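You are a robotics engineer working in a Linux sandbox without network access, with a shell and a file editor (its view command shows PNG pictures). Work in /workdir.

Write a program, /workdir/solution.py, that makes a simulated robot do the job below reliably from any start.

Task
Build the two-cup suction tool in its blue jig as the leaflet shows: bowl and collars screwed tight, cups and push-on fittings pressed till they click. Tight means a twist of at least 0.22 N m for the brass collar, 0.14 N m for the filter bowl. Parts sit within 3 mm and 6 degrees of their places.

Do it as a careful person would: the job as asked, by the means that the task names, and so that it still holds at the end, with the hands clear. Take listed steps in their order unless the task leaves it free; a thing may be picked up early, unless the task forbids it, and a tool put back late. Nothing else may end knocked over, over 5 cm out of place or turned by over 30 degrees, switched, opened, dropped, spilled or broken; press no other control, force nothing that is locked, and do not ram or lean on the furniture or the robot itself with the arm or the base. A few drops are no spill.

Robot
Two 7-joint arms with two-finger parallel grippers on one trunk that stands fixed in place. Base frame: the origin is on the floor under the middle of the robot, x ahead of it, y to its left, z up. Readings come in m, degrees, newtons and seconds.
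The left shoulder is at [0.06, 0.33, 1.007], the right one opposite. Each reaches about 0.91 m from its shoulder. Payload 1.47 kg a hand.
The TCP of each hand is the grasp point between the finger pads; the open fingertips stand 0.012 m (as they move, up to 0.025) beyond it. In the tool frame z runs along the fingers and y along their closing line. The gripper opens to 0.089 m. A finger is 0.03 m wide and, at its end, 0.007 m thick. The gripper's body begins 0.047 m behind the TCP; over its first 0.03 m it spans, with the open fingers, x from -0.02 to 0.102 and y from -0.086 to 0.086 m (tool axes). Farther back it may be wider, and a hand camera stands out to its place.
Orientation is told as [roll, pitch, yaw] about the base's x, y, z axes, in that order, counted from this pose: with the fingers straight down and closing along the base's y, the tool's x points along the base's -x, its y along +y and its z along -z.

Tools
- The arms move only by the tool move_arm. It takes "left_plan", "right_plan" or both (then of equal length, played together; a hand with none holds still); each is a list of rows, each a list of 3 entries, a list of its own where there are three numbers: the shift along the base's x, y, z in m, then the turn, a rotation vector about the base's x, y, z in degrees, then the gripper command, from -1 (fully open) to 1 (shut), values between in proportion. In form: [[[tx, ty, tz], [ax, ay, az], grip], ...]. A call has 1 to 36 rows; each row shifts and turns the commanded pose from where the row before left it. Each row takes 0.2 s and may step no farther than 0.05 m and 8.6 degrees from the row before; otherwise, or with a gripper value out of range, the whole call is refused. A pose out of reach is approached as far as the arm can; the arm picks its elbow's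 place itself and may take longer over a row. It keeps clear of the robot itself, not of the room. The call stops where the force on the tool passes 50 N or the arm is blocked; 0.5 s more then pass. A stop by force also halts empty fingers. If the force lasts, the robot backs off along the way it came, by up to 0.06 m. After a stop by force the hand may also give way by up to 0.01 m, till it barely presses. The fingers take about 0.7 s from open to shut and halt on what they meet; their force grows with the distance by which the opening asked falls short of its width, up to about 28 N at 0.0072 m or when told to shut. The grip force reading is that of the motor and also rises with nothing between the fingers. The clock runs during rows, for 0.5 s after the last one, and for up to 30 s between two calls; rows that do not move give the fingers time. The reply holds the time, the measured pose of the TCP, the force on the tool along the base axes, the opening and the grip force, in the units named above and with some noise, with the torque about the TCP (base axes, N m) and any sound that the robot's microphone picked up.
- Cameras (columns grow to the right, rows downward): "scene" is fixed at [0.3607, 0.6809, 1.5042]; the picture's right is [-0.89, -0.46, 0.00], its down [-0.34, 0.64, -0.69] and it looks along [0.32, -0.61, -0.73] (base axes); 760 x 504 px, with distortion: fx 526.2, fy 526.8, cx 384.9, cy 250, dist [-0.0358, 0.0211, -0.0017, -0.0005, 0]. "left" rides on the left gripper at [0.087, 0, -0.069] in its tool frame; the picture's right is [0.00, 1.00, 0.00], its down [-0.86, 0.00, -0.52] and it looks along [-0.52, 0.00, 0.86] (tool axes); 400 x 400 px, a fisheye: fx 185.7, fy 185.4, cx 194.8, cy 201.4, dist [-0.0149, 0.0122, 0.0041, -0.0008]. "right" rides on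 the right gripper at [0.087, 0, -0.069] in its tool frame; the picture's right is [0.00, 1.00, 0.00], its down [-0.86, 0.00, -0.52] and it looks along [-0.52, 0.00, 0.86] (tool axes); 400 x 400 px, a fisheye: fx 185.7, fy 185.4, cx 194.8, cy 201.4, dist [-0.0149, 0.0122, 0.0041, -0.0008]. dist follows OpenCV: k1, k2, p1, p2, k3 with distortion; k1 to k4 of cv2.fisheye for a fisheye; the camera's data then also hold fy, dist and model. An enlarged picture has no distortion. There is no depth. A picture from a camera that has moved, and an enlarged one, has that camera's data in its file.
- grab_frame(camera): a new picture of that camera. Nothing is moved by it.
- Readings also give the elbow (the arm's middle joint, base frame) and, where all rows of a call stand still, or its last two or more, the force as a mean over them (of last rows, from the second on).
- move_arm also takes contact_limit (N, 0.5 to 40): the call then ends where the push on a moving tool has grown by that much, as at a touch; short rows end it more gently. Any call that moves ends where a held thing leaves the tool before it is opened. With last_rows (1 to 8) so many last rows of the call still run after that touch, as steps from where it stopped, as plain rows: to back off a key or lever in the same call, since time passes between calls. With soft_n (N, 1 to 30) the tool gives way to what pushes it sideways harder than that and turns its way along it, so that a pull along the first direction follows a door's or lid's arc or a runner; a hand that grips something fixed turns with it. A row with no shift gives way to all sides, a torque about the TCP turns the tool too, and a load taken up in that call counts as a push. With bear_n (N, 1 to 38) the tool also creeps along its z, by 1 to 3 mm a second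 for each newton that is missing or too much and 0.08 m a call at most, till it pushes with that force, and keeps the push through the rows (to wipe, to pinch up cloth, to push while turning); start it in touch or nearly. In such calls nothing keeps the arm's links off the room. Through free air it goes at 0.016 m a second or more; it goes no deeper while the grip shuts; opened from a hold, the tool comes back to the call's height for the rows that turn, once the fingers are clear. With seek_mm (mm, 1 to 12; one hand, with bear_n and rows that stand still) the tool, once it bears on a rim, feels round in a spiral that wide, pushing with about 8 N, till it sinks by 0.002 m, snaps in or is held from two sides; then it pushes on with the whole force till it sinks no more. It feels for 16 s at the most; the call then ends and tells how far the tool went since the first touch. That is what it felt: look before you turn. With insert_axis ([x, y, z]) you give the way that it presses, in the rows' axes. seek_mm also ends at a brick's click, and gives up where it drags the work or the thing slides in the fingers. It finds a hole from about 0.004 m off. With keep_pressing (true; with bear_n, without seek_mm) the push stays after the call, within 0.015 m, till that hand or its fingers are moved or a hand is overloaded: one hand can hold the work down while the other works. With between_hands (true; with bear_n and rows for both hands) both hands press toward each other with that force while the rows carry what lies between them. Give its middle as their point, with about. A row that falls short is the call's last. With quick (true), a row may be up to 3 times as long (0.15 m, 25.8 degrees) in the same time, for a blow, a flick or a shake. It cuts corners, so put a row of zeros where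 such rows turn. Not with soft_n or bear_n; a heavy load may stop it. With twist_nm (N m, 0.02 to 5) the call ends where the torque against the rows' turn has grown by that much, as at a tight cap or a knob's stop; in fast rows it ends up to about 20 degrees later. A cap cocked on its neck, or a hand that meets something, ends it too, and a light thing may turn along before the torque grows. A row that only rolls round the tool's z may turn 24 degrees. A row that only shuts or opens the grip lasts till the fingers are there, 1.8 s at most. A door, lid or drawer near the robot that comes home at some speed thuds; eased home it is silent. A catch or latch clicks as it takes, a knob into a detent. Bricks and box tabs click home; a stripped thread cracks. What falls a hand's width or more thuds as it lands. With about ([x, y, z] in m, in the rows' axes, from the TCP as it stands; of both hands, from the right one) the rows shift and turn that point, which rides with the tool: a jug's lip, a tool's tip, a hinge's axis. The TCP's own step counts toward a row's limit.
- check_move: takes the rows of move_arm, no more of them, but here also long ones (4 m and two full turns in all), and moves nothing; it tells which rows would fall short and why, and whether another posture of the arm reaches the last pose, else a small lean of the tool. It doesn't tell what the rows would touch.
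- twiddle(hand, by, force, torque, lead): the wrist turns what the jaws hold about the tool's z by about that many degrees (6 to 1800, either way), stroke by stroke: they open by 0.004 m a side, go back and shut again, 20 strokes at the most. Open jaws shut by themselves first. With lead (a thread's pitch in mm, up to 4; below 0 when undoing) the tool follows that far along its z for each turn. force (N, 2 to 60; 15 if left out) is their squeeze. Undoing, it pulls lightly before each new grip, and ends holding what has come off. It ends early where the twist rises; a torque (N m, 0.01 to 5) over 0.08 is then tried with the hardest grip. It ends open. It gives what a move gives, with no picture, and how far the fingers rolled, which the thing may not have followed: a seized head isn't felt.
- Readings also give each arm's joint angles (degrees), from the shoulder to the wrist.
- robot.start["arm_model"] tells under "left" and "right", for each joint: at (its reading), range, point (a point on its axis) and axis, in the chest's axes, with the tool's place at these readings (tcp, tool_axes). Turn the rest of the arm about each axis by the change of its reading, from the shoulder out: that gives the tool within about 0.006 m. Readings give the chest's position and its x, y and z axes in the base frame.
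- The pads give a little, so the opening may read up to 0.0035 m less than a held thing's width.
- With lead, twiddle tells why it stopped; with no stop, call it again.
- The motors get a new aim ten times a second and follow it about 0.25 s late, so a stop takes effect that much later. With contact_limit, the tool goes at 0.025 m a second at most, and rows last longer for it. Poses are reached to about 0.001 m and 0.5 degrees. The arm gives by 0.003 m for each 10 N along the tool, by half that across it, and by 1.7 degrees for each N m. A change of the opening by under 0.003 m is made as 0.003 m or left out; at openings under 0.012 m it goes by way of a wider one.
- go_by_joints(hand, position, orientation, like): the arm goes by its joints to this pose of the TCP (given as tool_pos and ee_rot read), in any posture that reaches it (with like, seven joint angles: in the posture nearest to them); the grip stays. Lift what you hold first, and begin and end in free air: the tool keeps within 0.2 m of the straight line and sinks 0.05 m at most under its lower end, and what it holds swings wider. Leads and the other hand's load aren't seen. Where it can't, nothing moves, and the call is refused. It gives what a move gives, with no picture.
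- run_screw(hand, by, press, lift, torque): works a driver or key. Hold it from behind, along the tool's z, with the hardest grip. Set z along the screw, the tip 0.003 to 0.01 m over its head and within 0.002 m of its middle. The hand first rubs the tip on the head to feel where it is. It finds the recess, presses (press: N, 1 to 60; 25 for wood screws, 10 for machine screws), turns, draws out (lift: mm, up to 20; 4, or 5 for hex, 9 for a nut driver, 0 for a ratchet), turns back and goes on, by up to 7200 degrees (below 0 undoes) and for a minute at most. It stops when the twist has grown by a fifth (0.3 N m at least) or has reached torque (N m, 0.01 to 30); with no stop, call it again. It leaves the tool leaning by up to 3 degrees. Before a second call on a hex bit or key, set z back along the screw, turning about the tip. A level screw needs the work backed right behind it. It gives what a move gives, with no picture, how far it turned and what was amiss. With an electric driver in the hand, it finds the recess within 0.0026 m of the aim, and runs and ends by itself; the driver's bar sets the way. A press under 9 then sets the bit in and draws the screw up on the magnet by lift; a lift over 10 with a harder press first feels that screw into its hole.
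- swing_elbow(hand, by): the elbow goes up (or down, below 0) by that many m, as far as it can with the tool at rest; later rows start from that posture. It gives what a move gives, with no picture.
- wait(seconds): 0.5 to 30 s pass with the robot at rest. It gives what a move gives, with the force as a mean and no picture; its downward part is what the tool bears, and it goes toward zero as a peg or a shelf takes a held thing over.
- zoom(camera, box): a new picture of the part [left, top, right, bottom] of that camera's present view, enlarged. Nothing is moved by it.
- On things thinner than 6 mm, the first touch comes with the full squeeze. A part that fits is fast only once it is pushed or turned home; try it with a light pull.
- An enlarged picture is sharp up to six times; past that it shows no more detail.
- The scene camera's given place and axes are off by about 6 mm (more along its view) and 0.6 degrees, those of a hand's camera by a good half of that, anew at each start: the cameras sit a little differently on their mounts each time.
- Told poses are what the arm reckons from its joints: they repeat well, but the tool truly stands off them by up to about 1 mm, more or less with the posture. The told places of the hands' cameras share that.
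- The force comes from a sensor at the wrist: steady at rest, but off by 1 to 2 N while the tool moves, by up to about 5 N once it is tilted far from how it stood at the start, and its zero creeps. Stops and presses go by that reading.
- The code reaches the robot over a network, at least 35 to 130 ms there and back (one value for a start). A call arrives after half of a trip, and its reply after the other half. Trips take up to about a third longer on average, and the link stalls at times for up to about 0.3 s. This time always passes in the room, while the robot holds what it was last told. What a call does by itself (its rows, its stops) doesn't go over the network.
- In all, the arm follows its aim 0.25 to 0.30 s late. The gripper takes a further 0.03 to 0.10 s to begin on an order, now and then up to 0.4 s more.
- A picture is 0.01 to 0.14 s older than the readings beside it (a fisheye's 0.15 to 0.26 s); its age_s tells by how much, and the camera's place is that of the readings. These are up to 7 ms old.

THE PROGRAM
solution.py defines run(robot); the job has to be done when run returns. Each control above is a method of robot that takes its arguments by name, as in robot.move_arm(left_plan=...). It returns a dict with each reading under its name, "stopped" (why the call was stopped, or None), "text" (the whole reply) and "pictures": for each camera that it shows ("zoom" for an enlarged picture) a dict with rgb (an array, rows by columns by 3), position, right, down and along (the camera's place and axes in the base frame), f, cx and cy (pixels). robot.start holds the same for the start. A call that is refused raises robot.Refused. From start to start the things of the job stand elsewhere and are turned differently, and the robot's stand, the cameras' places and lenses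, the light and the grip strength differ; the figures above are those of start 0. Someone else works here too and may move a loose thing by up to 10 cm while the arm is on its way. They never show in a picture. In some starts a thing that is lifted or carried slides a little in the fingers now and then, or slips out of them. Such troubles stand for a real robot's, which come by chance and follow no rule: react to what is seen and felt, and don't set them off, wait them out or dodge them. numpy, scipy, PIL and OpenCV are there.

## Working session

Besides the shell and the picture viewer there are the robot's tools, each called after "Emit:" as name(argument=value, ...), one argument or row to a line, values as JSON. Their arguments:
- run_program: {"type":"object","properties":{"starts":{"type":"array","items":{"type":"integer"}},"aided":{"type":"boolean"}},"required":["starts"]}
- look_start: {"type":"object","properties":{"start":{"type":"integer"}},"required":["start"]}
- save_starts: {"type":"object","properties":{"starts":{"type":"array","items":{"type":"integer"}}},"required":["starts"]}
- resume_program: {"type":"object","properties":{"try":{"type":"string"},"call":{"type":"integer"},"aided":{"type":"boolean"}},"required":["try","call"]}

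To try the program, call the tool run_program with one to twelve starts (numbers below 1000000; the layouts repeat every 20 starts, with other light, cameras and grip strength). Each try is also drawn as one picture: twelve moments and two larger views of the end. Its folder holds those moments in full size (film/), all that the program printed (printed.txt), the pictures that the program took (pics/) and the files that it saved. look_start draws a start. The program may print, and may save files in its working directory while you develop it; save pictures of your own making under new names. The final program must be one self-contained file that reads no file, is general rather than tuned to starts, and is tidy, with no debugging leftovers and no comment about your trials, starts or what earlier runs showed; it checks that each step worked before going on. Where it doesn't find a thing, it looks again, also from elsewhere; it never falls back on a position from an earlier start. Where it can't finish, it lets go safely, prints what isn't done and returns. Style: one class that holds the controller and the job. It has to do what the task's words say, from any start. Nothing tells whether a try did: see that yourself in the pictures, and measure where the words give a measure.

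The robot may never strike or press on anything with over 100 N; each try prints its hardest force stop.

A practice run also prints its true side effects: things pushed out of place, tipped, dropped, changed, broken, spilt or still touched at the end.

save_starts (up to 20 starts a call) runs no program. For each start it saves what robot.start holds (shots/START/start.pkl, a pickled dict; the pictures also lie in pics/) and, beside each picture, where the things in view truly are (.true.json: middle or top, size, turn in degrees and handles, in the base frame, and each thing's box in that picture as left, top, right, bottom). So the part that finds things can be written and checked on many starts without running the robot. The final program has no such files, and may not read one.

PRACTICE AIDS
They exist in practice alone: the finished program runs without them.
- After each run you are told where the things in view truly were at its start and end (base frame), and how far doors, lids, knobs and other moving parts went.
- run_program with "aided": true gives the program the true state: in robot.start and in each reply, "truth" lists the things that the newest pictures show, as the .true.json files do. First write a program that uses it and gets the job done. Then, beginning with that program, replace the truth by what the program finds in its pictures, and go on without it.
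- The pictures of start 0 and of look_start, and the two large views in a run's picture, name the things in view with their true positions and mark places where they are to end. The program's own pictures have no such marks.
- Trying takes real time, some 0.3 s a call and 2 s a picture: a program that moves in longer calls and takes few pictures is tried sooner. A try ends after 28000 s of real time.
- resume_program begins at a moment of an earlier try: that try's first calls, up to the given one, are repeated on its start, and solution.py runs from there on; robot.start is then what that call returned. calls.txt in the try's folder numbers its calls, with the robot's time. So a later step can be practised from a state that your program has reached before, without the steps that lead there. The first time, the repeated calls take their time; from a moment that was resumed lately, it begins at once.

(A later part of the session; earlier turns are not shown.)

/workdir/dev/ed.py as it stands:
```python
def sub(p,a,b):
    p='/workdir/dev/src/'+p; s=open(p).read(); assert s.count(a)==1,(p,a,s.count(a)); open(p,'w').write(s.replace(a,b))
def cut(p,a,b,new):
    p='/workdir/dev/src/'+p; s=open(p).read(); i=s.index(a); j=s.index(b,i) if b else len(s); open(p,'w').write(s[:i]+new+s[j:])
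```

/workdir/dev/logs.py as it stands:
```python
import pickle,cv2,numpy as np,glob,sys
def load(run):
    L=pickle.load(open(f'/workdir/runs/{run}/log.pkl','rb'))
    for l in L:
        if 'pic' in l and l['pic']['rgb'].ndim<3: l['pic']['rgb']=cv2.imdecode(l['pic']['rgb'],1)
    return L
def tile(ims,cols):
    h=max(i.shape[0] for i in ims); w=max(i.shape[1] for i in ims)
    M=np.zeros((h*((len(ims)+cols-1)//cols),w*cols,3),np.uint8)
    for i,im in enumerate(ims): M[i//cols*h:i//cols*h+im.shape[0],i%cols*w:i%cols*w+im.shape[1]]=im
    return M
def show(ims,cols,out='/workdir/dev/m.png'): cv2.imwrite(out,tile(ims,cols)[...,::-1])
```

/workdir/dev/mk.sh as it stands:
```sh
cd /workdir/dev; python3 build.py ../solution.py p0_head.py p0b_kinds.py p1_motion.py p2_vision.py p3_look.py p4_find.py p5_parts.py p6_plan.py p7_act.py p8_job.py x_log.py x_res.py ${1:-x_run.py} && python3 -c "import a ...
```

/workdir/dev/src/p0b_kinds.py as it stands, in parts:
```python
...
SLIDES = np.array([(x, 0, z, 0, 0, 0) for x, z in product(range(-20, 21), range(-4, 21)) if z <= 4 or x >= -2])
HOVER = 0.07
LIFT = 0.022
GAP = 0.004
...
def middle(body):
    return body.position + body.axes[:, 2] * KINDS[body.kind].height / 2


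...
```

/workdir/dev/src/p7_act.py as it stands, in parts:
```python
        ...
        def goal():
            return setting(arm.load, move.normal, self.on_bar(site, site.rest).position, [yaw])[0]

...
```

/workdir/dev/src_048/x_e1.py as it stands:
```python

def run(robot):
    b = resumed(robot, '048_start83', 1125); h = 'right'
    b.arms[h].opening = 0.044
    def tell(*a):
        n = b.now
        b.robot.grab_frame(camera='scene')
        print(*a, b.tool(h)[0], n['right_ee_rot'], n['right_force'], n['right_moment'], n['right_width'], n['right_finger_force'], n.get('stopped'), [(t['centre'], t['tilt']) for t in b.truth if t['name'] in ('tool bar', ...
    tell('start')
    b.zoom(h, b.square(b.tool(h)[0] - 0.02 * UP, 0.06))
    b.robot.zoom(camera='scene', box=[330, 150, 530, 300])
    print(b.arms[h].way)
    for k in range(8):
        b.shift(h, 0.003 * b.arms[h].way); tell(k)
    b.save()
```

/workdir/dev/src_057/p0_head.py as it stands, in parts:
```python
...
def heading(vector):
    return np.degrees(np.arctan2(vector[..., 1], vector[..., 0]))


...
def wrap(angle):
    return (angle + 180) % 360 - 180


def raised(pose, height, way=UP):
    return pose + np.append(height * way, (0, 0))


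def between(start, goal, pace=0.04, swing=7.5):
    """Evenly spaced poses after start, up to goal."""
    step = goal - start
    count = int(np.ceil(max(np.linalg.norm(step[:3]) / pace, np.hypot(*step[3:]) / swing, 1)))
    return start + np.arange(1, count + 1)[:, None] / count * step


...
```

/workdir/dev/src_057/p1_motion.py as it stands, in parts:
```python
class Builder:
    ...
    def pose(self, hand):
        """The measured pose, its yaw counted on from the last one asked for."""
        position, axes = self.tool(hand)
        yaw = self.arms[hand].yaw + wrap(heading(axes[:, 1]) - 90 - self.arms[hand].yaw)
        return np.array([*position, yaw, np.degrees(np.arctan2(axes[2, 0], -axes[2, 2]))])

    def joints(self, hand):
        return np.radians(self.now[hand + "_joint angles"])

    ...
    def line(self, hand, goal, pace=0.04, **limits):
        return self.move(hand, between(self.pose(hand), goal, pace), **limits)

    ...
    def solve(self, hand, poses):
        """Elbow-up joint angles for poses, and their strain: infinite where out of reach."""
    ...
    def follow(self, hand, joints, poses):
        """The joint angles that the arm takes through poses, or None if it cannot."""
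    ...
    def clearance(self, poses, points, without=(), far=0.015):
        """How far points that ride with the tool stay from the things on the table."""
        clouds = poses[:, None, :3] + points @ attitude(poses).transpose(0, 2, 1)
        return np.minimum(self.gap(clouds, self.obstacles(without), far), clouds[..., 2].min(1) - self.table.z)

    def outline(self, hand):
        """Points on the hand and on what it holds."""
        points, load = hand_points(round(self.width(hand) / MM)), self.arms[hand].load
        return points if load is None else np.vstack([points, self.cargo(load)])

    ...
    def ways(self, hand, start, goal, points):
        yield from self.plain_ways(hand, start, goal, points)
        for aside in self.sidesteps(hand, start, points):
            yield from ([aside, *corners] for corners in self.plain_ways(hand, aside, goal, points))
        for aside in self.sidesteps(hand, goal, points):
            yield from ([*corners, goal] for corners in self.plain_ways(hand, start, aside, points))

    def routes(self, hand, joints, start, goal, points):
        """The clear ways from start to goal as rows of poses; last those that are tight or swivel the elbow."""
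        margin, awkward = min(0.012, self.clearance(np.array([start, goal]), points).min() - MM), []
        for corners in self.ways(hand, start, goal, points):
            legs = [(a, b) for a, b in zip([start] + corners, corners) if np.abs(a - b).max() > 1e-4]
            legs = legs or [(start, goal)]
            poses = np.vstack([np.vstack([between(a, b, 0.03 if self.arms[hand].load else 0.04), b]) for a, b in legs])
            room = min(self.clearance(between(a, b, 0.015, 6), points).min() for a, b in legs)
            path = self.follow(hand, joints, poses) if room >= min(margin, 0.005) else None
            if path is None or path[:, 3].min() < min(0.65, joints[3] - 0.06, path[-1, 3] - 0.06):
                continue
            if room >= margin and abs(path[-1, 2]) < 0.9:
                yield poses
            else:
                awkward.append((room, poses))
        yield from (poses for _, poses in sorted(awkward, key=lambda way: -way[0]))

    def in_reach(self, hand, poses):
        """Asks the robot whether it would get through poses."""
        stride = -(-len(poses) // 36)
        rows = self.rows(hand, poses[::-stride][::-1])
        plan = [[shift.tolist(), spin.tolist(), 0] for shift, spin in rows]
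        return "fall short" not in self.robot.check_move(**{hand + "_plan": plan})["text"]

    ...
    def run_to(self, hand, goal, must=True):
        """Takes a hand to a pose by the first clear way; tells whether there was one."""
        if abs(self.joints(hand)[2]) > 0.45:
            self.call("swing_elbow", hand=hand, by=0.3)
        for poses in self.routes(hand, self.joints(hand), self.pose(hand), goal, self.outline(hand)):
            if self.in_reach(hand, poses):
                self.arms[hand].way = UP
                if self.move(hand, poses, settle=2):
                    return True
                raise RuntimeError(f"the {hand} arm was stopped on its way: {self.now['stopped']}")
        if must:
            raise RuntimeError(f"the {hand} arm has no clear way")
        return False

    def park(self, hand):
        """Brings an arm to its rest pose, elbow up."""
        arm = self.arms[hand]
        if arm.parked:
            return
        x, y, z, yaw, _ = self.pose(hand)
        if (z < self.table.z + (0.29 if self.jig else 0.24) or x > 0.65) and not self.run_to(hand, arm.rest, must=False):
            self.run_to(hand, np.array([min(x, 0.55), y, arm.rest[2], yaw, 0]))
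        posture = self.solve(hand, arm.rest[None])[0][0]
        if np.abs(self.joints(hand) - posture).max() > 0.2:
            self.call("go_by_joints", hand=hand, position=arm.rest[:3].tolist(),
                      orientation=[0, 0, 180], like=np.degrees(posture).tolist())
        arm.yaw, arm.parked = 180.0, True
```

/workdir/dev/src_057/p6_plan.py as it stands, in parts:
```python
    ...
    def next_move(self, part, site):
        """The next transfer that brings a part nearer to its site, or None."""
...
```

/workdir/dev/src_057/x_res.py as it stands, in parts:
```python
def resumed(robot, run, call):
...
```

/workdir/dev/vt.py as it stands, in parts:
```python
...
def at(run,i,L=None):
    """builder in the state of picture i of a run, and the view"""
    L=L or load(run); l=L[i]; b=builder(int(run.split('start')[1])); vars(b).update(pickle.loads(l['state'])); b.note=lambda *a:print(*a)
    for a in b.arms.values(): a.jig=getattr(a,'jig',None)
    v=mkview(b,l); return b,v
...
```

```bash
cd /workdir/dev; cat t58.py; cat vt.py | head -80; cat src/x_log.py | head -120; tail -12 ../runs/057_start108/calls.txt | cut -c1-200; cat ../runs/057_start108/printed.txt | tail
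```

```text
from vt import *
np.set_printoptions(precision=3)
run='043_start82'
S=pickle.load(open(f'/workdir/runs/{run}/states.pkl','rb')); b=builder(82); vars(b).update(pickle.loads(S[70])); b.note=print
h='left'; b.jig=b.arms[h].jig
p=[p for p in b.loose if p.kind=='bowl'][0]; site=b.steps[1][0]
t=time.time()
G=b.grasps(p,thorough=True)
for g in G: print(g.hand,g.pose,g.cost,g.offset,g.skew)
m=b.staging_move(G,site); print(m and (m.pose,m.goal.pose,m.cost),time.time()-t)
s=b.shoving(p); print(s.hand,s.pose,s.way,s.cost,time.time()-t)
b.loose=[o for o in b.loose if o is not p]
def test(start,goal,q,width,load):
    b.width=lambda h:width; b.arms[h].load=load
    t=time.time(); pts=b.outline(h); print('side',b.sidesteps(h,start,pts), b.clearance(start[None],pts))
    for r in b.routes(h,q,start,goal,pts):
        print(len(r),r[:8],time.time()-t); break
    else: print('none',time.time()-t)
test(np.array([.859,.287,.902,145.3,25]),b.arms[h].rest,np.radians([-1.1,72.5,2.4,21.2,13.1,66.2,-38.7]),0.025,None)
if m:
    st=raised(m.pose,LIFT); test(st,raised(m.goal.pose,LIFT),b.solve(h,st[None])[0][0],0.034,m.held)
import pickle,numpy as np,time,types,sys,json
from logs import *
np.set_printoptions(precision=2,suppress=True,linewidth=170)
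exec(''.join(open('/workdir/dev/src/'+n).read() for n in ('p0_head.py','p0b_kinds.py','p1_motion.py','p2_vision.py','p3_look.py','p4_find.py','p5_parts.py','p6_plan.py','p7_act.py','p8_job.py')))
def builder(s=0):
    return Builder(types.SimpleNamespace(start=pickle.load(open(f'/workdir/shots/{s%20}/start.pkl','rb'))))
def mkview(b,l):
    b.tool=lambda h:l['tool']; b.width=lambda h:l['width']
    v=b.view(l['hand'],l['pic']); v.rgb=l['pic']['rgb']; v.log=l; return v
def draw(v,places,k=2,col=(0,255,0),im=None,gam=0.7):
    if im is None: im=cv2.resize(np.clip((v.rgb/255.)**gam*260,0,255).astype(np.uint8),None,fx=k,fy=k,interpolation=cv2.INTER_CUBIC)
    for p in places.reshape(-1,2):
        x,y=((p+0.5)*k-0.5).round().astype(int)
        if 0<=x<im.shape[1] and 0<=y<im.shape[0]: im[y,x]=col
    return im
def rect(v,o,u,w,ur,wr,k,grid=10):
    U,V=np.meshgrid(np.arange(ur[0]*k,ur[1]*k)/k,np.arange(wr[0]*k,wr[1]*k)/k)
    P=o+U[...,None]*np.array(u)/1000+V[...,None]*np.array(w)/1000
    im=cv2.remap(v.rgb,pixels(v,P).astype(np.float32),None,cv2.INTER_CUBIC); im=np.clip((im/255.)**0.7*270,0,255).astype(np.uint8); ov=im.copy()
    for a in range(int(np.ceil(ur[0]/grid))*grid,int(ur[1]),grid):
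        x=int((a-ur[0])*k); cv2.line(ov,(x,0),(x,im.shape[0]),(0,255,0),1)
        for o_ in (im,ov): cv2.putText(o_,str(a),(x+1,10),0,0.35,(255,255,0),1)
    for a in range(int(np.ceil(wr[0]/grid))*grid,int(wr[1]),grid):
        y=int((a-wr[0])*k); cv2.line(ov,(0,y),(im.shape[1],y),(0,255,0),1)
        for o_ in (im,ov): cv2.putText(o_,str(a),(1,y-1),0,0.35,(255,255,0),1)
    return cv2.addWeighted(im,0.8,ov,0.2,0)
RUNS={0:'016',1:'016',2:'015',3:'016',4:'016',6:'016',8:'016',9:'016',12:'016',15:'016',17:'016'}
def survey(s): return load(f'{RUNS[s]}_start{s}')
def barpos(L):
    p=np.array([t for l in L for t in l['truth'] if t['name']=='tool bar'][0]['centre']); p[2]=0.806; return p
def dimedges(b,v,make,d0,pos,axes,others=()):
    """edge samples with their derivative by the dims"""
    base=placed(make(d0),pos,axes); out=[]
    var=[placed(make(d0+0.01*e),pos,axes) for e in np.eye(len(d0))]
    P=[];N=[];D=[]
    for i,s in enumerate(base):
        e=b.edges(v,[s],[*(base if s.paint!='inner' else []),*others])
        if not len(e.points): continue
        loc=(e.points-s.centre)@s.axes/np.maximum(s.half,1e-9)
        P.append(e.points);N.append(e.normals); D.append(np.stack([(w[i].centre+(loc*w[i].half)@w[i].axes.T-e.points)/0.01 for w in var],-1))
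    return Record(view=v,points=np.vstack(P),normals=np.vstack(N),D=np.vstack(D))

NAMES={'guide bush':'bush','stem spring':'spring','stem sleeve':'sleeve','filter element':'filter','brass collar':'collar','bellows cup':'cup','filter bowl':'bowl','vacuum sensor':'sensor','vacuum ejector':'ejector','bronze silencer':'silencer'}
def truebody(t):
    k=NAMES[t['name']]; c=np.array(t['centre'])
    if t['tilt']>45: ax=turn([0,0,t['yaw']+90])@turn([90,0,0])
    else: ax=turn([0,0,t['yaw']])
    return Record(kind=k,position=c-ax[:,2]*KINDS[k].height/2,axes=ax)
def ready(s):
    """builder with calibrated eyes, and the log"""
    L=survey(s); b=builder(s); c=pickle.load(open('/workdir/dev/cal.pkl','rb'))[s]
    for h in HANDS: b.arms[h].eye=c[h][0]; b.jig=b.arms[h].jig=c[h][1]
    return b,L
def at(run,i,L=None):
    """builder in the state of picture i of a run, and the view"""
    L=L or load(run); l=L[i]; b=builder(int(run.split('start')[1])); vars(b).update(pickle.loads(l['state'])); b.note=lambda *a:print(*a)
    for a in b.arms.values(): a.jig=getattr(a,'jig',None)
    v=mkview(b,l); return b,v
def truth_near(v,kind,p):
    T=[t for t in v.log['truth'] if NAMES.get(t['name'])==kind]
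    return min(T,key=lambda t:np.linalg.norm(p-t['centre'])) if T else None
def crop(im,c,h,size=None):
    c=np.array(c).round().astype(int); o=cv2.getRectSubPix(im,(2*int(h),2*int(h)),(float(c[0]),float(c[1])))
    return o if size is None else cv2.resize(o,(size,size),interpolation=cv2.INTER_AREA)
def world(s):
    w=pickle.load(open('/workdir/dev/world.pkl','rb'))[s]; b=builder(s); b.jig,b.leaflet,b.table.front=w['jig'],w['leaflet'],w['front']
    b.table.sides=b.jig.position[1]+np.array([-0.71,0.71]); b.loose=[truebody(t) for t in w['parts']]; b.note=lambda *a:None; return b


import pickle, traceback, time as _time
np.set_printoptions(precision=3, suppress=True, linewidth=200)
NAMES={'guide bush':'bush','stem spring':'spring','stem sleeve':'sleeve','filter element':'filter','brass collar':'collar','bellows cup':'cup','filter bowl':'bowl','vacuum sensor':'sensor','vacuum ejector':'ejector','bronze silencer':'silencer'}
class Logged(Builder):
    def __init__(self, robot):
        self.log = []; self.truth = robot.start.get('truth'); self.notes = open('notes.txt', 'w'); self.states = {}
        outer = self
        class Proxy:
            start = robot.start; Refused = robot.Refused
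            def __getattr__(s, name):
                def f(**k):
                    r = getattr(robot, name)(**k)
                    if r.get('pictures'): outer.truth = r.get('truth')
                    outer.calls += 1
                    if r.get('stopped') and not any(w in r['stopped'] for w in ('torque grew', 'push', 'force on the tool changed')): outer.note('STOP', r['stopped'][:150])
                    h = [l for l in r['text'].splitlines() if 'heard' in l]
                    if h: outer.note('HEARD', h)
                    return r
                return f
        self.calls = 0
        super().__init__(Proxy())
    def note(self, *a):
        print(self.calls, round(self.now['time']), *[round(x, 3) if isinstance(x, float) else x for x in a], file=self.notes, flush=True)
    def state(self):
        return pickle.dumps({k: getattr(self, k, None) for k in ('arms', 'table', 'jig', 'leaflet', 'loose', 'steps', 'last_seen', 'clicked', 'sought', 'errand', 'shunned')})
    def view(self, hand, picture):
        pic = dict(picture); pic['rgb'] = cv2.imencode('.png', pic['rgb'])[1]
        tag = [f.name for f in traceback.extract_stack() if f.name not in ('view', 'zoom')][-1]
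        lens = {h: self.arms[h].lens for h in HANDS}
        for h in HANDS: self.arms[h].lens = lens[h] and {k: v for k, v in lens[h].items() if k in ('f', 'cx', 'cy')}
        self.log.append(dict(tag=tag, hand=hand, pic=pic, tool=self.tool(hand), width=self.width(hand), truth=self.truth,
                             q=self.now[hand + '_joint angles'], call=self.calls, state=self.state(), time=self.now['time']))
        return super().view(hand, picture)
    def take_in(self, view):
        super().take_in(view)
        T = [t for t in self.truth or [] if t['name'] in NAMES]
        for p in self.loose:
            if p.weight and T and getattr(p, 'told', None) is not p.position:
                p.told = p.position
                t = min(T, key=lambda t: np.linalg.norm(middle(p) - t['centre'])); e = (middle(p) - t['centre']) / MM
                if np.linalg.norm(e) > 3.5 or NAMES[t['name']] != p.kind: self.note('MISFIND', len(self.log) - 1, p.kind, t['name'], e, p.quality, p.weight)
    def check_bar(self, view):
        super().check_bar(view)
        T = [t for t in self.truth or [] if t['name'] == 'tool bar']
        if T: self.note('barerr', ((self.jig.position - T[0]['centre']) / MM)[:2].round(1))
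    def check_load(self, hand, view):
        p = in_room(self.arms[hand].load, *view.tool)
        super().check_load(hand, view)
        T = [t for t in self.truth or [] if NAMES.get(t['name']) == p.kind]
        if T:
            t = min(T, key=lambda t: np.linalg.norm(middle(p) - t['centre'])); e = (t['centre'] - middle(p)) / MM @ view.tool[1]
            tilt = t['tilt'] - np.degrees(np.arccos(np.clip(p.axes[2, 2], -1, 1)))
            self.note('SLID' if np.linalg.norm(e) > 2.5 or abs(tilt) > 3 else 'inhand', len(self.log) - 1, e.round(1), round(tilt))
    def screw(self, site):
        super().screw(site); self.note('screwed', site.kind, [(t['centre'], t['tilt']) for t in self.truth or [] if NAMES.get(t['name']) == site.kind])
    def advance(self, sites):
        self.states[self.calls] = self.state(); self.note('advance', sites[0].kind, len(self.loose))
        return super().advance(sites)
    def hunt(self, kind):
        self.note('HUNT', kind, self.last_seen); r = None
        try: r = super().hunt(kind); return r
        finally: self.note('HUNTED', r, [(t['centre'], t['tilt']) for t in self.truth or [] if NAMES.get(t['name']) == kind])
    def save(self):
        pickle.dump(self.log, open('log.pkl', 'wb')); pickle.dump(self.states, open('states.pkl', 'wb'))
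139 216.1 s move_arm
140 217.1 s move_arm
141 218.7 s move_arm
142 220.2 s move_arm
143 220.2 s check_move
144 224.5 s move_arm
145 224.6 s zoom
146 226.4 s move_arm
147 229.3 s move_arm
148 230.8 s move_arm
149 232.0 s move_arm
150 233.2 s swing_elbow
While withdrawing: the right arm has no clear way.
While withdrawing: the right arm has no clear way.
While withdrawing: the right arm has no clear way.
Giving up: the right arm has no clear way. Not done: bowl, sensor, ejector, silencer, bush, bush, spring, spring, sleeve, sleeve, collar, collar, cup, cup, the check of the whole.
```

```bash
cd /workdir; ls runs/057_start108 | head; ls runs/057_start108/film
```

```text
calls.txt
film
film.png
log.pkl
notes.txt
pics
printed.txt
solution.py
states.pkl
00_0s.png
01_20s.png
02_36s.png
03_59s.png
04_71s.png
05_90s.png
06_101s.png
07_125s.png
08_144s.png
09_177s.png
10_198s.png
11_233s.png
```

```bash
cd /workdir/dev; cat > t70.py <<'E'
from vt import *
np.set_printoptions(precision=3)
run='057_start108'
L=load(run); i=len(L)-1
b,v=at(run,i,L); l=L[i]; print(l['call'],l['q'],l['tool'][0],l['width'])
h='right'
S=pickle.load(open(f'/workdir/runs/{run}/states.pkl','rb')); print(sorted(S))
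p=[p for p in b.loose if p.kind=='bowl'][0]; site=b.steps[1][0]
for o in b.loose: print(o.kind,middle(o),o.axes[2])
print(b.jig.position)
m=b.next_move(p,site); print(m.pose,m.goal.pose,m.cost)
b.loose=[o for o in b.loose if o is not p]
b.width=lambda h:0.034; b.arms[h].load=m.held
start=raised(m.pose,LIFT); goal=raised(m.goal.pose,LIFT)
q=b.solve(h,start[None])[0][0]; print(np.degrees(q), np.degrees(b.solve(h,goal[None])[0][0]))
pts=b.outline(h)
print(b.clearance(np.array([start,goal]),pts))
for r in b.routes(h,q,start,goal,pts): print(len(r)); break
else: print('none')
for corners in b.ways(h,start,goal,pts):
    legs=[(a,c) for a,c in zip([start]+corners,corners) if np.abs(a-c).max()>1e-4]
    poses=np.vstack([np.vstack([between(a,c,0.03),c]) for a,c in legs])
    room=min(b.clearance(between(a,c,0.015,6),pts).min() for a,c in legs)
    path=b.follow(h,q,poses)
    print(len(poses),round(room,4),None if path is None else np.degrees(path[-1]))
E
OMP_NUM_THREADS=1 python3 t70.py 2>&1 | head -70; cat src/x_res.py; cat src/x_e1.py | head -30
```

```text
145 [7.4, 22.6, 17.6, 115.3, -160.8, 1.9, 151.7] [ 0.565 -0.062  0.84 ] 0.0512
[70, 94, 123, 141]
cup [0.525 0.192 0.752] [0. 0. 1.]
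bush [0.505 0.391 0.748] [0. 0. 1.]
collar [0.576 0.416 0.746] [0. 0. 1.]
sleeve [0.469 0.019 0.753] [0. 0. 1.]
spring [ 0.548 -0.001  0.752] [0. 0. 1.]
sensor [ 0.586 -0.183  0.752] [0. 1. 0.]
silencer [ 0.59  -0.237  0.749] [0. 1. 0.]
cup [ 0.723 -0.38   0.752] [0. 0. 1.]
ejector [ 0.522 -0.299  0.753] [0. 1. 0.]
bush [ 0.585 -0.312  0.748] [0. 0. 1.]
sleeve [ 0.51  -0.162  0.753] [0. 0. 1.]
spring [ 0.546 -0.118  0.752] [0. 0. 1.]
collar [ 0.77  -0.279  0.746] [0. 0. 1.]
bowl [ 0.577 -0.055  0.757] [-0.006  1.     0.003]
[ 0.679 -0.01   0.806]
[  0.565  -0.062   0.769 209.809  45.   ] [  0.574  -0.043   0.776 280.    -45.   ] 2.5725035334689705
[ 24.212  31.016   2.83  136.975  -2.216 -32.901  -1.408] [ 41.782  55.451   2.524  67.043 -38.125  87.653 -44.08 ]
[0.015 0.015]
21
21 0.015 [ 30.383  57.899  22.691  65.729 -52.619  94.572 -38.663]
19 0.0118 [ 30.635  57.803  22.219  65.759 -52.276  94.39  -38.775]
20 0.0118 [ 29.93   58.077  23.546  65.673 -53.242  94.906 -38.464]
28 0.0118 [ 42.245  55.425   1.742  67.094 -37.561  87.42  -44.318]
26 0.0118 [ 42.337  55.421   1.585  67.104 -37.448  87.374 -44.366]
25 0.015 [ 26.247  59.818  30.736  65.219 -58.541  97.841 -36.882]
26 0.015 [ 25.533  60.222  32.189  65.13  -59.63   98.464 -36.585]
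34 0.015 [ 38.07   55.855   8.878  66.633 -42.685  89.641 -42.228]
26 0.015 [ 41.438  55.474   3.106  67.007 -38.545  87.828 -43.905]
27 0.015 [ 24.871  60.617  33.558  65.048 -60.66   99.059 -36.312]
28 0.015 [ 24.269  60.996  34.82   64.973 -61.616  99.616 -36.067]
36 0.015 [ 34.065  56.701  15.935  66.17  -47.741  92.055 -40.328]
26 0.015 [ 40.849  55.52    4.108  66.943 -39.265  88.132 -43.605]
29 0.015 None
30 0.015 None
38 0.015 [ 27.673  59.079  27.896  65.396 -56.433  96.653 -37.485]
26 0.015 [ 40.372  55.564   4.922  66.89  -39.85   88.382 -43.365]
31 0.015 [ 26.318  59.779  30.594  65.228 -58.435  97.781 -36.912]
32 0.015 [ 25.709  60.12   31.83   65.152 -59.36   98.309 -36.658]
40 0.015 [ 26.392  59.739  30.443  65.237 -58.323  97.717 -36.943]
26 0.015 [ 39.874  55.615   5.772  66.835 -40.46   88.647 -43.116]
35 0.015 [ 25.953  59.981  31.332  65.182 -58.987  98.095 -36.759]
36 0.015 [ 25.655  60.151  31.94   65.145 -59.442  98.356 -36.635]
44 0.015 [ 22.25   62.413  39.202  64.722 -64.981 101.607 -35.264]
29 0.015 [ 39.224  55.692   6.888  66.763 -41.26   88.999 -42.793]
39 0.015 None
40 0.015 None
48 0.015 None
33 0.015 [ 37.926  55.878   9.127  66.617 -42.863  89.722 -42.158]
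19 0.0118 [ 30.221  57.962  22.997  65.709 -52.842  94.691 -38.592]
20 0.0118 [ 29.611  58.208  24.151  65.634 -53.683  95.144 -38.323]
28 0.0118 [ 42.165  55.43    1.877  67.085 -37.658  87.46  -44.277]
26 0.0118 [ 42.337  55.421   1.585  67.104 -37.448  87.374 -44.366]
27 0.015 None
28 0.015 None
36 0.015 [ 29.857  58.107  23.684  65.665 -53.343  94.96  -38.431]
26 0.015 [ 41.438  55.474   3.106  67.007 -38.545  87.828 -43.905]
31 0.015 None
32 0.015 None
40 0.015 None
26 0.015 [ 40.849  55.52    4.108  66.943 -39.265  88.132 -43.605]
34 0.015 None
35 0.015 None
43 0.015 None
26 0.015 [ 40.372  55.564   4.922  66.89  -39.85   88.382 -43.365]
37 0.015 None
38 0.015 None
46 0.015 None
26 0.015 [ 39.874  55.615   5.772  66.835 -40.46   88.647 -43.116]

def resumed(robot, run, call):
    s = int(run.split('start')[1])
    start = dict(robot.start)
    start.setdefault('arm_model', pickle.load(open(f'/workdir/shots/{s % 20}/start.pkl', 'rb'))['arm_model'])
    class R:
        Refused = robot.Refused
        def __getattr__(self, n): return getattr(robot, n)
    r = R(); r.start = start
    b = Logged(r); b.calls = call
    states = pickle.load(open(f'/workdir/runs/{run}/states.pkl', 'rb'))
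    vars(b).update(pickle.loads(states[max(k for k in states if k <= call)]))
    first = pickle.loads(states[min(states)])['arms']
    for h, a in b.arms.items(): a.seat = getattr(a, 'seat', first[h].jig.position)
    return b

def finish(b):
    try: b.build()
    except Exception as e:
        b.note(traceback.format_exc()); print('FAILED', b.calls, repr(e)[:150])
    b.save()

def run(robot):
    b = resumed(robot, '048_start83', 1102); h = 'right'
    b.arms[h].opening = 0.044; site = b.steps[-1][1]; b.arms[h].yaw = 210
    top = b.on_bar(site, site.rest).position + 0.024 * UP
    for tips, tilt in ((0.044, 0), (0.032, 0), (0.02, 0), (0.0, 0), (0.0, 10), (0.02, 10)):
        pose = touching(top, tips, [210], [tilt])[0]
        b.grip(h, tips); b.line(h, raised(pose, 0.01)); b.tare(h)
        b.lower(h, pose[2] - 0.02, 0.001)
        print(tips, tilt, round((b.pose(h)[2] - pose[2]) / MM, 1), b.felt(h, 0.5)[0], b.width(h), b.now['right_finger_force'])
        b.rise(h, 0.03)
    b.grip(h, 0); pose = touching(top, 0, [210], [0])[0]; b.line(h, raised(pose, 0.01)); b.tare(h); b.lower(h, pose[2] - 0.02, 0.001)
    b.note = print; b.clicked = False
    b.bear_down(h, 43, lambda: b.clicked); print(b.clicked, b.now['stopped']); b.rise(h); print(b.now['stopped'])
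```

View /workdir/runs/057_start108/film/11_233s.png

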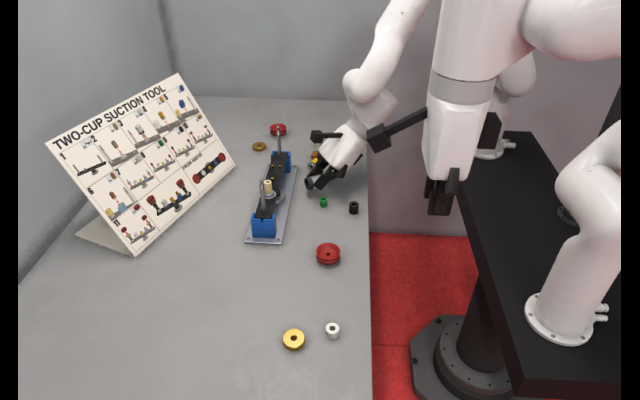

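```bash
cd /workdir/dev; cat > src/x_e1.py <<'E'

def run(robot):
    b = resumed(robot, '057_start108', 150); h = 'right'
    print(b.now['right_joint angles'], b.pose(h), np.degrees(b.arms[h].limits))
    b.arms[h].opening = 0.025; b.arms[h].yaw = 210
    for k in range(5):
        goal = raised(b.pose(h), 0.05); poses = between(b.pose(h), goal, 0.02)
        print(b.follow(h, b.joints(h), poses) is not None, b.in_reach(h, poses))
        b.line(h, goal, 0.02); print(b.now['right_joint angles'], b.pose(h), b.now['stopped'])
E
sh mk.sh x_e1.py; cat > t71.py <<'E'
import pickle,glob,numpy as np
from logs import *
import sys
for r in sorted(glob.glob('/workdir/runs/057_*')+glob.glob('/workdir/runs/048_*')):
    try: L=pickle.load(open(r+'/log.pkl','rb'))
    except Exception as e: continue
    Q=np.array([l['q'] for l in L])
    bad=[(l['call'],l['tag'],l['q']) for l in L if l['q'][5]<12 or abs(l['q'][4])>100]
    print(r[-12:],len(L),len(bad),[(c,t,[round(x) for x in q[4:]]) for c,t,q in bad][:6])
E
python3 t71.py
```

```text
2271 ../solution.py
/048_start81 228 2 [(140, 'look_again', [-16, -17, 12]), (249, 'look_again', [-71, 6, 66])]
/048_start83 197 6 [(184, 'look_again', [10, -28, -37]), (577, 'look_again', [10, -50, -16]), (735, 'look_again', [-4, -16, 6]), (742, 'sight', [-4, -1, 4]), (743, 'sight', [-4, -1, 4]), (763, 'examine', [6, 3, -9])]
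/048_start85 253 0 []
/048_start86 117 5 [(126, 'put_down', [19, -51, -41]), (204, 'look_again', [5, -12, -31]), (293, 'put_down', [2, -2, -6]), (301, 'look_again', [3, -25, -10]), (376, 'put_down', [7, -48, -5])]
/048_start88 123 2 [(118, 'look_again', [-32, -29, 32]), (637, 'look_again', [7, -16, -24])]
/048_start89 133 2 [(228, 'look_again', [-147, 0, 142]), (368, 'put_down', [18, -61, -41])]
/048_start90 117 7 [(123, 'look_again', [36, -26, -50]), (145, 'look_again', [26, -48, -34]), (307, 'look_again', [69, 11, 96]), (477, 'look_again', [-22, -15, 23]), (484, 'sight', [-23, 2, 17]), (485, 'sight', [-23, 2, 17])]
/048_start92 107 6 [(302, 'look_again', [-4, -16, -6]), (376, 'put_down', [19, -53, -40]), (464, 'look_again', [8, -9, -12]), (471, 'sight', [7, 4, -11]), (472, 'sight', [7, 4, -11]), (488, 'examine', [6, 12, -14])]
/048_start95 130 8 [(112, 'look_again', [-68, 2, 72]), (294, 'look_again', [10, -50, -25]), (330, 'look_again', [-126, 4, 122]), (566, 'look_again', [11, -25, -7]), (573, 'sight', [9, 5, -12]), (574, 'sight', [9, 5, -12])]
/048_start97 327 2 [(224, 'put_down', [10, -44, -30]), (396, 'look_again', [-54, -6, 58])]
057_start100 106 1 [(319, 'look_again', [-6, -47, 8])]
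057_start101 295 7 [(137, 'look_again', [-23, -16, 21]), (244, 'look_again', [-51, -4, 46]), (373, 'look_again', [-71, -1, 72]), (455, 'look_again', [39, -27, -43]), (463, 'sight', [22, 4, -14]), (464, 'sight', [22, 4, -14])]
057_start102 124 7 [(516, 'look_again', [-1, -4, -3]), (523, 'sight', [7, 10, 10]), (524, 'sight', [7, 10, 10]), (568, 'look_again', [-31, -1, 24]), (600, 'sight', [8, 11, -9]), (601, 'sight', [8, 11, -9])]
057_start103 107 5 [(230, 'look_again', [-2, -29, -20]), (435, 'look_again', [5, -17, -2]), (442, 'sight', [6, -1, -4]), (443, 'sight', [6, -1, -4]), (455, 'examine', [20, 4, -20])]
057_start104 130 2 [(209, 'look_again', [-4, -44, 2]), (263, 'look_again', [-6, -44, 2])]
057_start105 106 5 [(206, 'look_again', [27, -51, -30]), (415, 'look_again', [-4, 4, 4]), (422, 'sight', [-12, -1, 13]), (423, 'sight', [-12, -1, 13]), (435, 'examine', [-2, 4, 2])]
057_start106 108 3 [(206, 'look_again', [3, -12, -28]), (298, 'look_again', [1, -26, -7]), (377, 'put_down', [5, -48, -1])]
057_start107 110 2 [(135, 'look_again', [-164, 19, 156]), (280, 'look_again', [-15, -35, 19])]
057_start108 38 1 [(145, 'look_again', [-161, 2, 152])]
057_start109 109 2 [(204, 'look_again', [-32, -24, 39]), (347, 'put_down', [11, -58, -24])]
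057_start110 104 2 [(123, 'look_again', [35, -26, -50]), (281, 'look_again', [69, 11, 96])]
057_start111 108 1 [(122, 'look_again', [24, -41, -48])]
```

Emit:
resume_program(
  try="runs/057_start108",
  call=150,
  aided=true,
)

```text
start 108: the program ran to its end; ended at 241 s after 10 calls; force stops 0; side effects: suction bowl is still touched; picture: runs/058_start108/film.png
truly, at the start (base frame, m): guide bush middle [0.505, 0.391, 0.748], turned 67.0 degrees; stem spring middle [0.548, -0.001, 0.752], turned -72.0 degrees; stem sleeve middle [0.469, 0.019, 0.753], turned -13.0 degrees; guide bush middle [0.586, -0.312, 0.748], turned 91.0 degrees; stem spring middle [0.547, -0.118, 0.752], turned -146.0 degrees; stem sleeve middle [0.511, -0.163, 0.753], turned 62.0 degrees; filter element middle [0.827, 0.262, 0.755], turned 152.0 degrees; brass collar middle [0.575, 0.416, 0.746], turned -75.0 degrees; bellows cup middle [0.525, 0.193, 0.752], turned 150.0 degrees; brass collar middle [0.771, -0.28, 0.746], turned 103.0 degrees; bellows cup middle [0.725, -0.38, 0.752], turned 135.0 degrees; filter bowl middle [0.774, -0.017, 0.757], turned -40.0 degrees; vacuum sensor middle [0.588, -0.183, 0.752], turned -115.0 degrees; vacuum ejector middle [0.523, -0.299, 0.753], turned 172.0 degrees; bronze silencer middle [0.591, -0.239, 0.749], turned 79.0 degrees; tool bar middle [0.68, -0.01, 0.825], turned -90.0 degrees
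truly, at the end (base frame, m): guide bush middle [0.505, 0.391, 0.748], turned 67.0 degrees; stem spring middle [0.548, -0.001, 0.752], turned -72.0 degrees; stem sleeve middle [0.469, 0.019, 0.753], turned -13.0 degrees; guide bush middle [0.586, -0.312, 0.748], turned 91.0 degrees; stem spring middle [0.547, -0.118, 0.752], turned -146.0 degrees; stem sleeve middle [0.511, -0.163, 0.753], turned 62.0 degrees; filter element middle [0.68, 0.05, 0.83], turned 167.0 degrees; brass collar middle [0.575, 0.416, 0.746], turned -75.0 degrees; bellows cup middle [0.525, 0.193, 0.752], turned 150.0 degrees; brass collar middle [0.771, -0.28, 0.746], turned 103.0 degrees; bellows cup middle [0.725, -0.38, 0.752], turned 135.0 degrees; filter bowl middle [0.575, -0.053, 1.029], turned 123.0 degrees; vacuum sensor middle [0.588, -0.183, 0.752], turned -115.0 degrees; vacuum ejector middle [0.523, -0.299, 0.753], turned 172.0 degrees; bronze silencer middle [0.591, -0.239, 0.749], turned 79.0 degrees; tool bar middle [0.68, -0.01, 0.825], turned -90.0 degrees
[8.5, 28.4, 17.7, 116.0, -165.7, 8.2, 155.6] [  0.563  -0.059   0.791 209.947  44.901] [[-175. -116. -175.   -3. -175.  -95. -175.]
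 [ 175.  118.  175.  181.  175.  178.  175.]]
True True
[2.4, 22.8, 22.3, 116.4, -155.5, 2.6, 144.8] [  0.562  -0.059   0.842 209.942  45.1  ] None
True True
[8.4, 16.7, 14.3, 114.9, -147.3, -5.1, 139.0] [  0.563  -0.06    0.892 209.942  45.1  ] None
True True
[35.2, 12.5, -15.4, 111.6, -141.7, -14.7, 137.7] [  0.562  -0.06    0.943 209.918  44.901] None
True True
[49.2, 11.2, -29.6, 105.0, -150.4, -22.6, 149.5] [  0.563  -0.06    0.992 209.913  45.1  ] None
True True
[66.5, 12.4, -49.7, 98.5, -149.0, -31.4, 150.9] [  0.562  -0.06    1.042 209.941  45.   ] None
```

```bash
cd /workdir/dev; cat > t72.py <<'E'
from vt import *
np.set_printoptions(precision=1)
for run,call in (('057_start108',145),('057_start107',135),('048_start89',228),('048_start95',330)):
    L=load(run); i=[k for k,l in enumerate(L) if l['call']==call][0]
    b,v=at(run,i,L); l=L[i]; h=l['hand']; prev=L[i-1]
    print(run,prev['tag'],prev['hand'],prev['call'],prev['q'],'->',l['q'])
    def pose_of(l):
        p,a=l['tool']; return np.array([*p,heading(a[:,1])-90,np.degrees(np.arctan2(a[2,0],-a[2,2]))])
    goal=pose_of(l); goal[3]=b.errand[1][3]
    if prev['hand']==h:
        start=pose_of(prev); start[3]=pickle.loads(prev['state'])['arms'][h].yaw; q=np.radians(prev['q'])
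        if prev['tag']=='put_down':
            s2=raised(start,0.048); q=b.follow(h,q,between(start,s2))[-1]; start=s2
    else:
        start=b.arms[h].rest; q=b.solve(h,start[None])[0][0]
    print(start,goal,'nominal',np.degrees(b.solve(h,goal[None])[0][0]))
    pts=b.outline(h)
    for k,r in enumerate(b.routes(h,q,start,goal,pts)):
        path=np.degrees(b.follow(h,q,r)); print(len(r),path[-1],np.abs(path[:,5]).min().round())
        if k>7: break
E
OMP_NUM_THREADS=1 python3 t72.py 2>&1 | head -70
```

```text
057_start108 put_down right 137 [46.6, 36.7, -14.3, 98.5, -15.8, 48.3, 105.4] -> [7.4, 22.6, 17.6, 115.3, -160.8, 1.9, 151.7]
[  0.6  -0.1   0.8 120.   20.3] [  0.6  -0.1   0.8 209.8  45. ] nominal [ 21.2  22.    6.2 139.   -0.7 -25.8  -3. ]
16 [   7.9   22.6   17.2  115.1 -162.6    1.6  153.8] 0.0
20 [ 61.7  30.5 -46.2 134.  -43.8 -32.7  47.8] 4.0
27 [ 25.4  22.    0.8 138.9  -5.4 -25.9   2.1] 3.0
25 [ 25.4  22.    0.8 138.9  -5.4 -25.9   2.1] 3.0
18 [   2.8   23.1   21.6  115.9 -156.2    2.3  145.4] 2.0
22 [ 57.9  28.4 -41.1 135.  -40.  -31.   42.4] 1.0
29 [ 19.6  22.1   8.3 139.    1.1 -25.8  -4.9] 1.0
25 [ 22.3  22.    4.8 139.   -1.9 -25.8  -1.7] 2.0
20 [ 63.7  31.7 -48.8 133.5 -45.6 -33.7  50.6] 1.0
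057_start107 put_down right 127 [13.7, 39.8, 20.9, 94.0, -17.4, 49.7, 101.6] -> [5.7, 23.1, 25.3, 121.4, -163.9, 18.6, 156.3]
[  0.6  -0.    0.8 120.   -0. ] [  0.6  -0.    0.8 209.8  55.1] nominal [ 46.4  30.9 -15.4 137.6  -2.7 -42.6  10.3]
18 [  10.7   22.4   20.4  121.2 -166.1   18.1  160.4] 14.0
20 [   5.9   23.1   25.1  121.4 -164.2   18.6  156.7] 8.0
20 [   7.4   22.9   23.7  121.3 -164.7   18.5  157.9] 11.0
22 [   3.6   23.5   27.4  121.6 -163.3   18.9  154.9] 7.0
22 [   3.8   23.5   27.2  121.5 -163.3   18.9  155. ] 7.0
24 [   0.9   24.1   30.   121.7 -162.2   19.3  152.8] 5.0
24 [   1.    24.1   29.9  121.7 -162.2   19.2  152.9] 4.0
26 [  -1.8   24.7   32.6  121.9 -161.1   19.7  150.5] 2.0
26 [  -2.7   25.    33.5  122.  -160.7   19.8  149.8] 0.0
048_start89 put_down left 219 [66.0, 50.8, -34.7, 84.7, -4.1, 56.2, 103.2] -> [19.6, 26.8, 7.3, 108.6, -146.6, 0.0, 141.5]
[  0.6   0.    0.8 240.   30.2] [  0.6   0.    0.8 150.3  44.9] nominal [ 42.4  26.5 -14.5 131.2 -12.3 -22.5  15.8]
21 [ 47.7  27.5 -22.  130.5 -21.4 -23.1  25.7] 4.0
28 [ 28.5  26.    5.5 131.3  11.6 -22.5  -9.7] 3.0
26 [ 28.5  26.    5.6 131.3  11.6 -22.5  -9.8] 3.0
18 [ 65.6  35.7 -47.9 125.3 -49.4 -29.4  60.3] 1.0
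23 [ 46.   27.1 -19.5 130.8 -18.4 -22.9  22.3] 1.0
30 [ 27.2  26.1   7.3 131.1  13.7 -22.6 -12. ] 5.0
26 [ 26.8  26.2   8.  131.1  14.4 -22.7 -12.8] 4.0
20 [ 59.5  31.8 -39.1 127.4 -41.  -26.3  48.8] 2.0
25 [ 42.3  26.5 -14.2 131.2 -12.  -22.5  15.4] 3.0
048_start95 put_down left 319 [-9.8, 49.4, 20.0, 76.8, 6.4, 76.9, -136.2] -> [35.3, 49.8, 6.7, 77.4, -126.1, 3.6, 122.0]
[  0.4  -0.4   1.1 180.    0. ] [  0.6   0.2   0.8 219.8  55. ] nominal [ 61.3  52.5 -27.3  94.2 -25.4 -21.1  43.8]
25 [  36.8   49.9    4.7   76.7 -127.1    2.6  124.2] 0.0
26 [ 68.5  58.2 -43.7  88.6 -47.7 -25.1  76.4] 1.0
30 [ 67.5  57.3 -41.5  89.4 -45.4 -24.4  72.5] 2.0
22 [ 67.6  57.4 -41.7  89.3 -45.6 -24.4  72.9] 6.0
20 [  23.8   51.4   22.8   80.8 -123.    10.8  108.3] 9.0
22 [ 70.   60.  -47.5  87.2 -50.9 -26.6  82.7] 4.0
25 [ 65.2  55.2 -36.1  91.4 -38.7 -22.8  62.1] 2.0
23 [ 65.1  55.  -35.8  91.5 -38.2 -22.7  61.5] 1.0
21 [  25.9   50.9   19.8   80.2 -123.2    9.4  110.4] 7.0
```

```bash
cd /workdir/dev; cat > /tmp/e.py <<'E'
from ed import *
f='p1_motion.py'
sub(f,'''last those that are tight or swivel the elbow."""''','''last those that are tight or twist the arm."""''')
sub(f,'''if room >= margin and abs(path[-1, 2]) < 0.9:''','''if room >= margin and abs(path[-1, 2]) < 0.9 and abs(path[-1, 4]) < FLIPPED:''')
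sub(f,'''        if must:
            raise RuntimeError(f"the {hand} arm has no clear way")
        return False
''','''        if self.unwind(hand):
            return self.run_to(hand, goal, must)
        if must:
            raise RuntimeError(f"the {hand} arm has no clear way")
        return False

    def square_up(self, hand, pose):
        """Takes a hand by its joints to an upright pose high above the table, in the arm's plain posture."""
        posture = self.solve(hand, pose[None])[0][0]
        if np.abs(self.joints(hand) - posture).max() > 0.2:
            self.call("go_by_joints", hand=hand, position=pose[:3].tolist(),
                      orientation=[0, 0, float(wrap(pose[3]))], like=np.degrees(posture).tolist())
        self.arms[hand].yaw = pose[3]

    def unwind(self, hand):
        """Rises and turns back a wrist that has flipped over; tells whether it did."""
        rest, pose = self.arms[hand].rest, self.pose(hand)
        if abs(self.joints(hand)[4]) < FLIPPED or not self.line(hand, raised(pose, max(rest[2] - 0.04 - pose[2], 0))):
            return False
        if self.pose(hand)[2] > self.table.z + 0.24:
            self.square_up(hand, np.array([self.table.front + 0.1, *rest[1:]]))
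        return abs(self.joints(hand)[4]) < FLIPPED
''')
cut(f,'''        posture = self.solve(hand, arm.rest[None])[0][0]''',None,'''        self.square_up(hand, arm.rest)
        arm.parked = True
''') if False else None
s=open('src/'+f).read()
i=s.index("        posture = self.solve(hand, arm.rest[None])[0][0]")
open('src/'+f,'w').write(s[:i]+"        self.square_up(hand, arm.rest)\n        arm.parked = True\n")
sub('p0b_kinds.py','HOVER = 0.07\n','FLIPPED = np.radians(115)\nHOVER = 0.07\n')
E
cat ed.py; python3 /tmp/e.py; PYTHONPATH=. python3 /tmp/e.py; tail -32 src/p1_motion.py
```

```text
def sub(p,a,b):
    p='/workdir/dev/src/'+p; s=open(p).read(); assert s.count(a)==1,(p,a,s.count(a)); open(p,'w').write(s.replace(a,b))
def cut(p,a,b,new):
    p='/workdir/dev/src/'+p; s=open(p).read(); i=s.index(a); j=s.index(b,i) if b else len(s); open(p,'w').write(s[:i]+new+s[j:])
            return self.run_to(hand, goal, must)
        if must:
            raise RuntimeError(f"the {hand} arm has no clear way")
        return False

    def square_up(self, hand, pose):
        """Takes a hand by its joints to an upright pose high above the table, in the arm's plain posture."""
        posture = self.solve(hand, pose[None])[0][0]
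        if np.abs(self.joints(hand) - posture).max() > 0.2:
            self.call("go_by_joints", hand=hand, position=pose[:3].tolist(),
                      orientation=[0, 0, float(wrap(pose[3]))], like=np.degrees(posture).tolist())
        self.arms[hand].yaw = pose[3]

    def unwind(self, hand):
        """Rises and turns back a wrist that has flipped over; tells whether it did."""
        rest, pose = self.arms[hand].rest, self.pose(hand)
        if abs(self.joints(hand)[4]) < FLIPPED or not self.line(hand, raised(pose, max(rest[2] - 0.04 - pose[2], 0))):
            return False
        if self.pose(hand)[2] > self.table.z + 0.24:
            self.square_up(hand, np.array([self.table.front + 0.1, *rest[1:]]))
        return abs(self.joints(hand)[4]) < FLIPPED

    def park(self, hand):
        """Brings an arm to its rest pose, elbow up."""
        arm = self.arms[hand]
        if arm.parked:
            return
        x, y, z, yaw, _ = self.pose(hand)
        if (z < self.table.z + (0.29 if self.jig else 0.24) or x > 0.65) and not self.run_to(hand, arm.rest, must=False):
            self.run_to(hand, np.array([min(x, 0.55), y, arm.rest[2], yaw, 0]))
        self.square_up(hand, arm.rest)
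        arm.parked = TrueTraceback (most recent call last):
  File "/tmp/e.py", line 1, in <module>
    from ed import *
ModuleNotFoundError: No module named 'ed'
```

```bash
cd /workdir; grep -n "" runs/057_start101/notes.txt | awk -F: '{split($2,a," "); if (a[1]>=560 && a[1]<=700) print}' | cut -c1-220 | head -30; echo; grep -n "" runs/057_start109/notes.txt | awk -F: '{split($2,a," "); if (a[1]>=785 && a[1]<=850) print}' | cut -c1-220
```

```text
223:561 917 sink False 38.537 [-0.299 -0.499  0.399]
224:562 918 bear [-1.  -0.4 -1.3] [ 1.3   -0.699 -0.   ]
225:563 919 bear [-0.2 -0.2 -4. ] [-0.1   -0.399  0.1  ]
226:565 921 sink False 25.037 [-0.101 -1.099  0.4  ]
227:566 922 bear [-0.7 -0.5 -2.3] [2.099 0.4   0.1  ]
228:567 923 bear [ 0.1 -0.1 -4.6] [-0.2 -0.2  0.1]
229:570 926 sink True -0.063 [-0.902 -3.3    2.801]
230:573 929 inspect sleeve 0.786 0.043
231:573 929 advance sleeve 5
232:573 929 advance sleeve 5
233:573 929 move left sleeve [  0.545   0.05    0.773 150.     10.   ] [  0.677   0.268   0.879 150.     10.   ] 0.459
234:585 947 STOP stopped in row 16 (left hand): the held thing left the tool; the commanded pose is now the measured one
235:585 947 HEARD ['heard: thud']
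236:585 951 TROUBLE the left arm was stopped on its way: stopped in row 16 (left hand): the held thing left the tool; the commanded pose is now the measured one
237:585 951 advance sleeve 4
238:585 951 HUNT sleeve [0.604 0.266 0.937]
239:587 951 HEARD ['heard: thud']
240:591 958 bar 730 [-0.296 -0.093  0.094  0.     0.     0.   ] 0.488
241:591 958 barerr [ 0.3 -0.5]
242:591 958 inspect sleeve 0.066 -0.224
243:594 965 bar 923 [ 0.07   0.268 -0.23   0.     0.     0.   ] 0.713
244:594 965 barerr [ 0.3 -0.2]
245:594 965 inspect sleeve 0.177 0.447
246:689 1139 HUNTED False [([0.229, 0.348, 0.013], 0), ([0.679, 0.016, 0.859], 0)]
247:689 1139 HUNT sleeve [ 0.57  -0.053  0.746]
248:698 1156 bar 709 [-0.257 -0.032  0.082  0.     0.     0.   ] 0.48
249:698 1156 barerr [ 0.3 -0.2]
250:698 1156 inspect sleeve 0.047 0.006

335:785 1276 bar 373 [-0.475 -0.479 -0.061  0.     0.     0.   ] 0.882
336:785 1276 barerr [-0.5 -1.2]
337:794 1287 sink True 0.8 [-0.     2.499  0.902]
338:797 1290 inspect cup 0.813 2.235
339:797 1290 advance cup 0
340:801 1293 bar 845 [-0.577 -0.403  0.774  0.     0.     0.   ] 0.811
341:801 1293 barerr [-1.1 -1.6]
342:805 1299 sink False -0.571 [ 0.602 -0.099  0.495]
343:806 1300 bear [ 0.  -0.2  0. ] [0.401 0.7   2.397]
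344:807 1301 bear [ 0.7 -0.6 -0.7] [-0.299  0.1    4.597]
345:808 1302 bear [-0.2 -0.1 -0.5] [0.3   0.4   6.899]
346:809 1302 bear [-0.2  0.1 -0.5] [-0.1    0.1    8.699]
347:810 1303 bear [-0.3 -0.2 -0.6] [ 0.299  0.4   10.002]
348:811 1304 bear [-0.2  0.2 -0.7] [-0.102 -0.3   12.103]
349:812 1305 bear [-0.1  0.1 -0.8] [-1.002 -0.1   14.403]
350:813 1306 bear [ 0.4 -0.1 -1.9] [ 1.598  0.299 15.605]
351:814 1306 bear [ 0.6 -0.4 -3.2] [ 2.497  0.099 16.108]
352:815 1307 bear [ 0.6 -0.2 -3.2] [ 1.197 -0.301 17.808]
353:816 1308 bear [ 0.6  0.  -3.3] [-0.304 -0.701 20.209]
354:817 1309 bear [ 0.5 -0.3 -3.4] [ 0.896 -0.301 22.011]
355:818 1309 bear [ 0.5 -0.1 -3.5] [-0.105 -1.001 24.311]
356:819 1310 bear [ 0.4 -0.5 -3.7] [ 1.494 -0.502 26.114]
357:820 1311 bear [ 0.5 -0.6 -3.5] [ 0.194 -1.902 27.514]
358:821 1312 bear [ 0.4 -0.9 -3.7] [ 0.893 -1.202 29.316]
359:822 1312 STOP stopped in row 5 (right hand): the force on the tool passed its limit at 50 N (the readings are from after the stop); the commanded pose is now the me
360:823 1315 TROUBLE the cup did not click
361:824 1315 inspect cup 0.837 0.841
362:824 1315 advance cup 0
363:828 1319 bar 806 [-0.019 -0.066  0.456  0.     0.     0.   ] 0.734
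364:828 1319 barerr [-1.1 -1.6]
365:832 1325 sink False -0.571 [-0.192 -0.199  1.8  ]
366:833 1326 bear [-0.2 -0.4  0. ] [0.107 1.    3.201]
367:834 1327 bear [-0.8  0.  -0.5] [0.404 0.3   3.801]
368:835 1328 bear [ 0.5  0.2 -0.7] [-0.895 -0.502  9.003]
369:836 1328 bear [-0.3 -0.2 -0.9] [0.302 0.798 8.402]
370:837 1329 bear [ 0.1 -0.4 -1. ] [-1.201 -0.503 12.304]
371:838 1330 bear [-0.1  0.1 -1.1] [-1.401 -1.002 13.502]
372:839 1331 bear [-0.4  0.  -1.2] [ 1.195  0.796 15.003]
373:840 1332 bear [-0.2  0.8 -1.7] [ 0.497  1.395 16.505]
374:841 1332 bear [ 0.   1.3 -2.6] [ 0.594  0.994 17.506]
375:842 1333 bear [ 0.1  1.4 -2.8] [-0.308  1.393 19.807]
376:843 1334 bear [ 0.   1.3 -3. ] [ 1.289  2.193 21.407]
377:844 1334 bear [ 0.   1.4 -3.1] [ 0.488  1.892 22.607]
378:845 1335 bear [ 0.2  0.9 -3.2] [-0.113  2.29  24.409]
379:846 1335 HEARD ['heard: snap']
380:846 1336 bear [-0.1  0.4 -3.2] [-2.816  0.588 27.311]
381:847 1336 STOP stopped in row 3 (right hand): the held thing left the tool; the commanded pose is now the measured one
```

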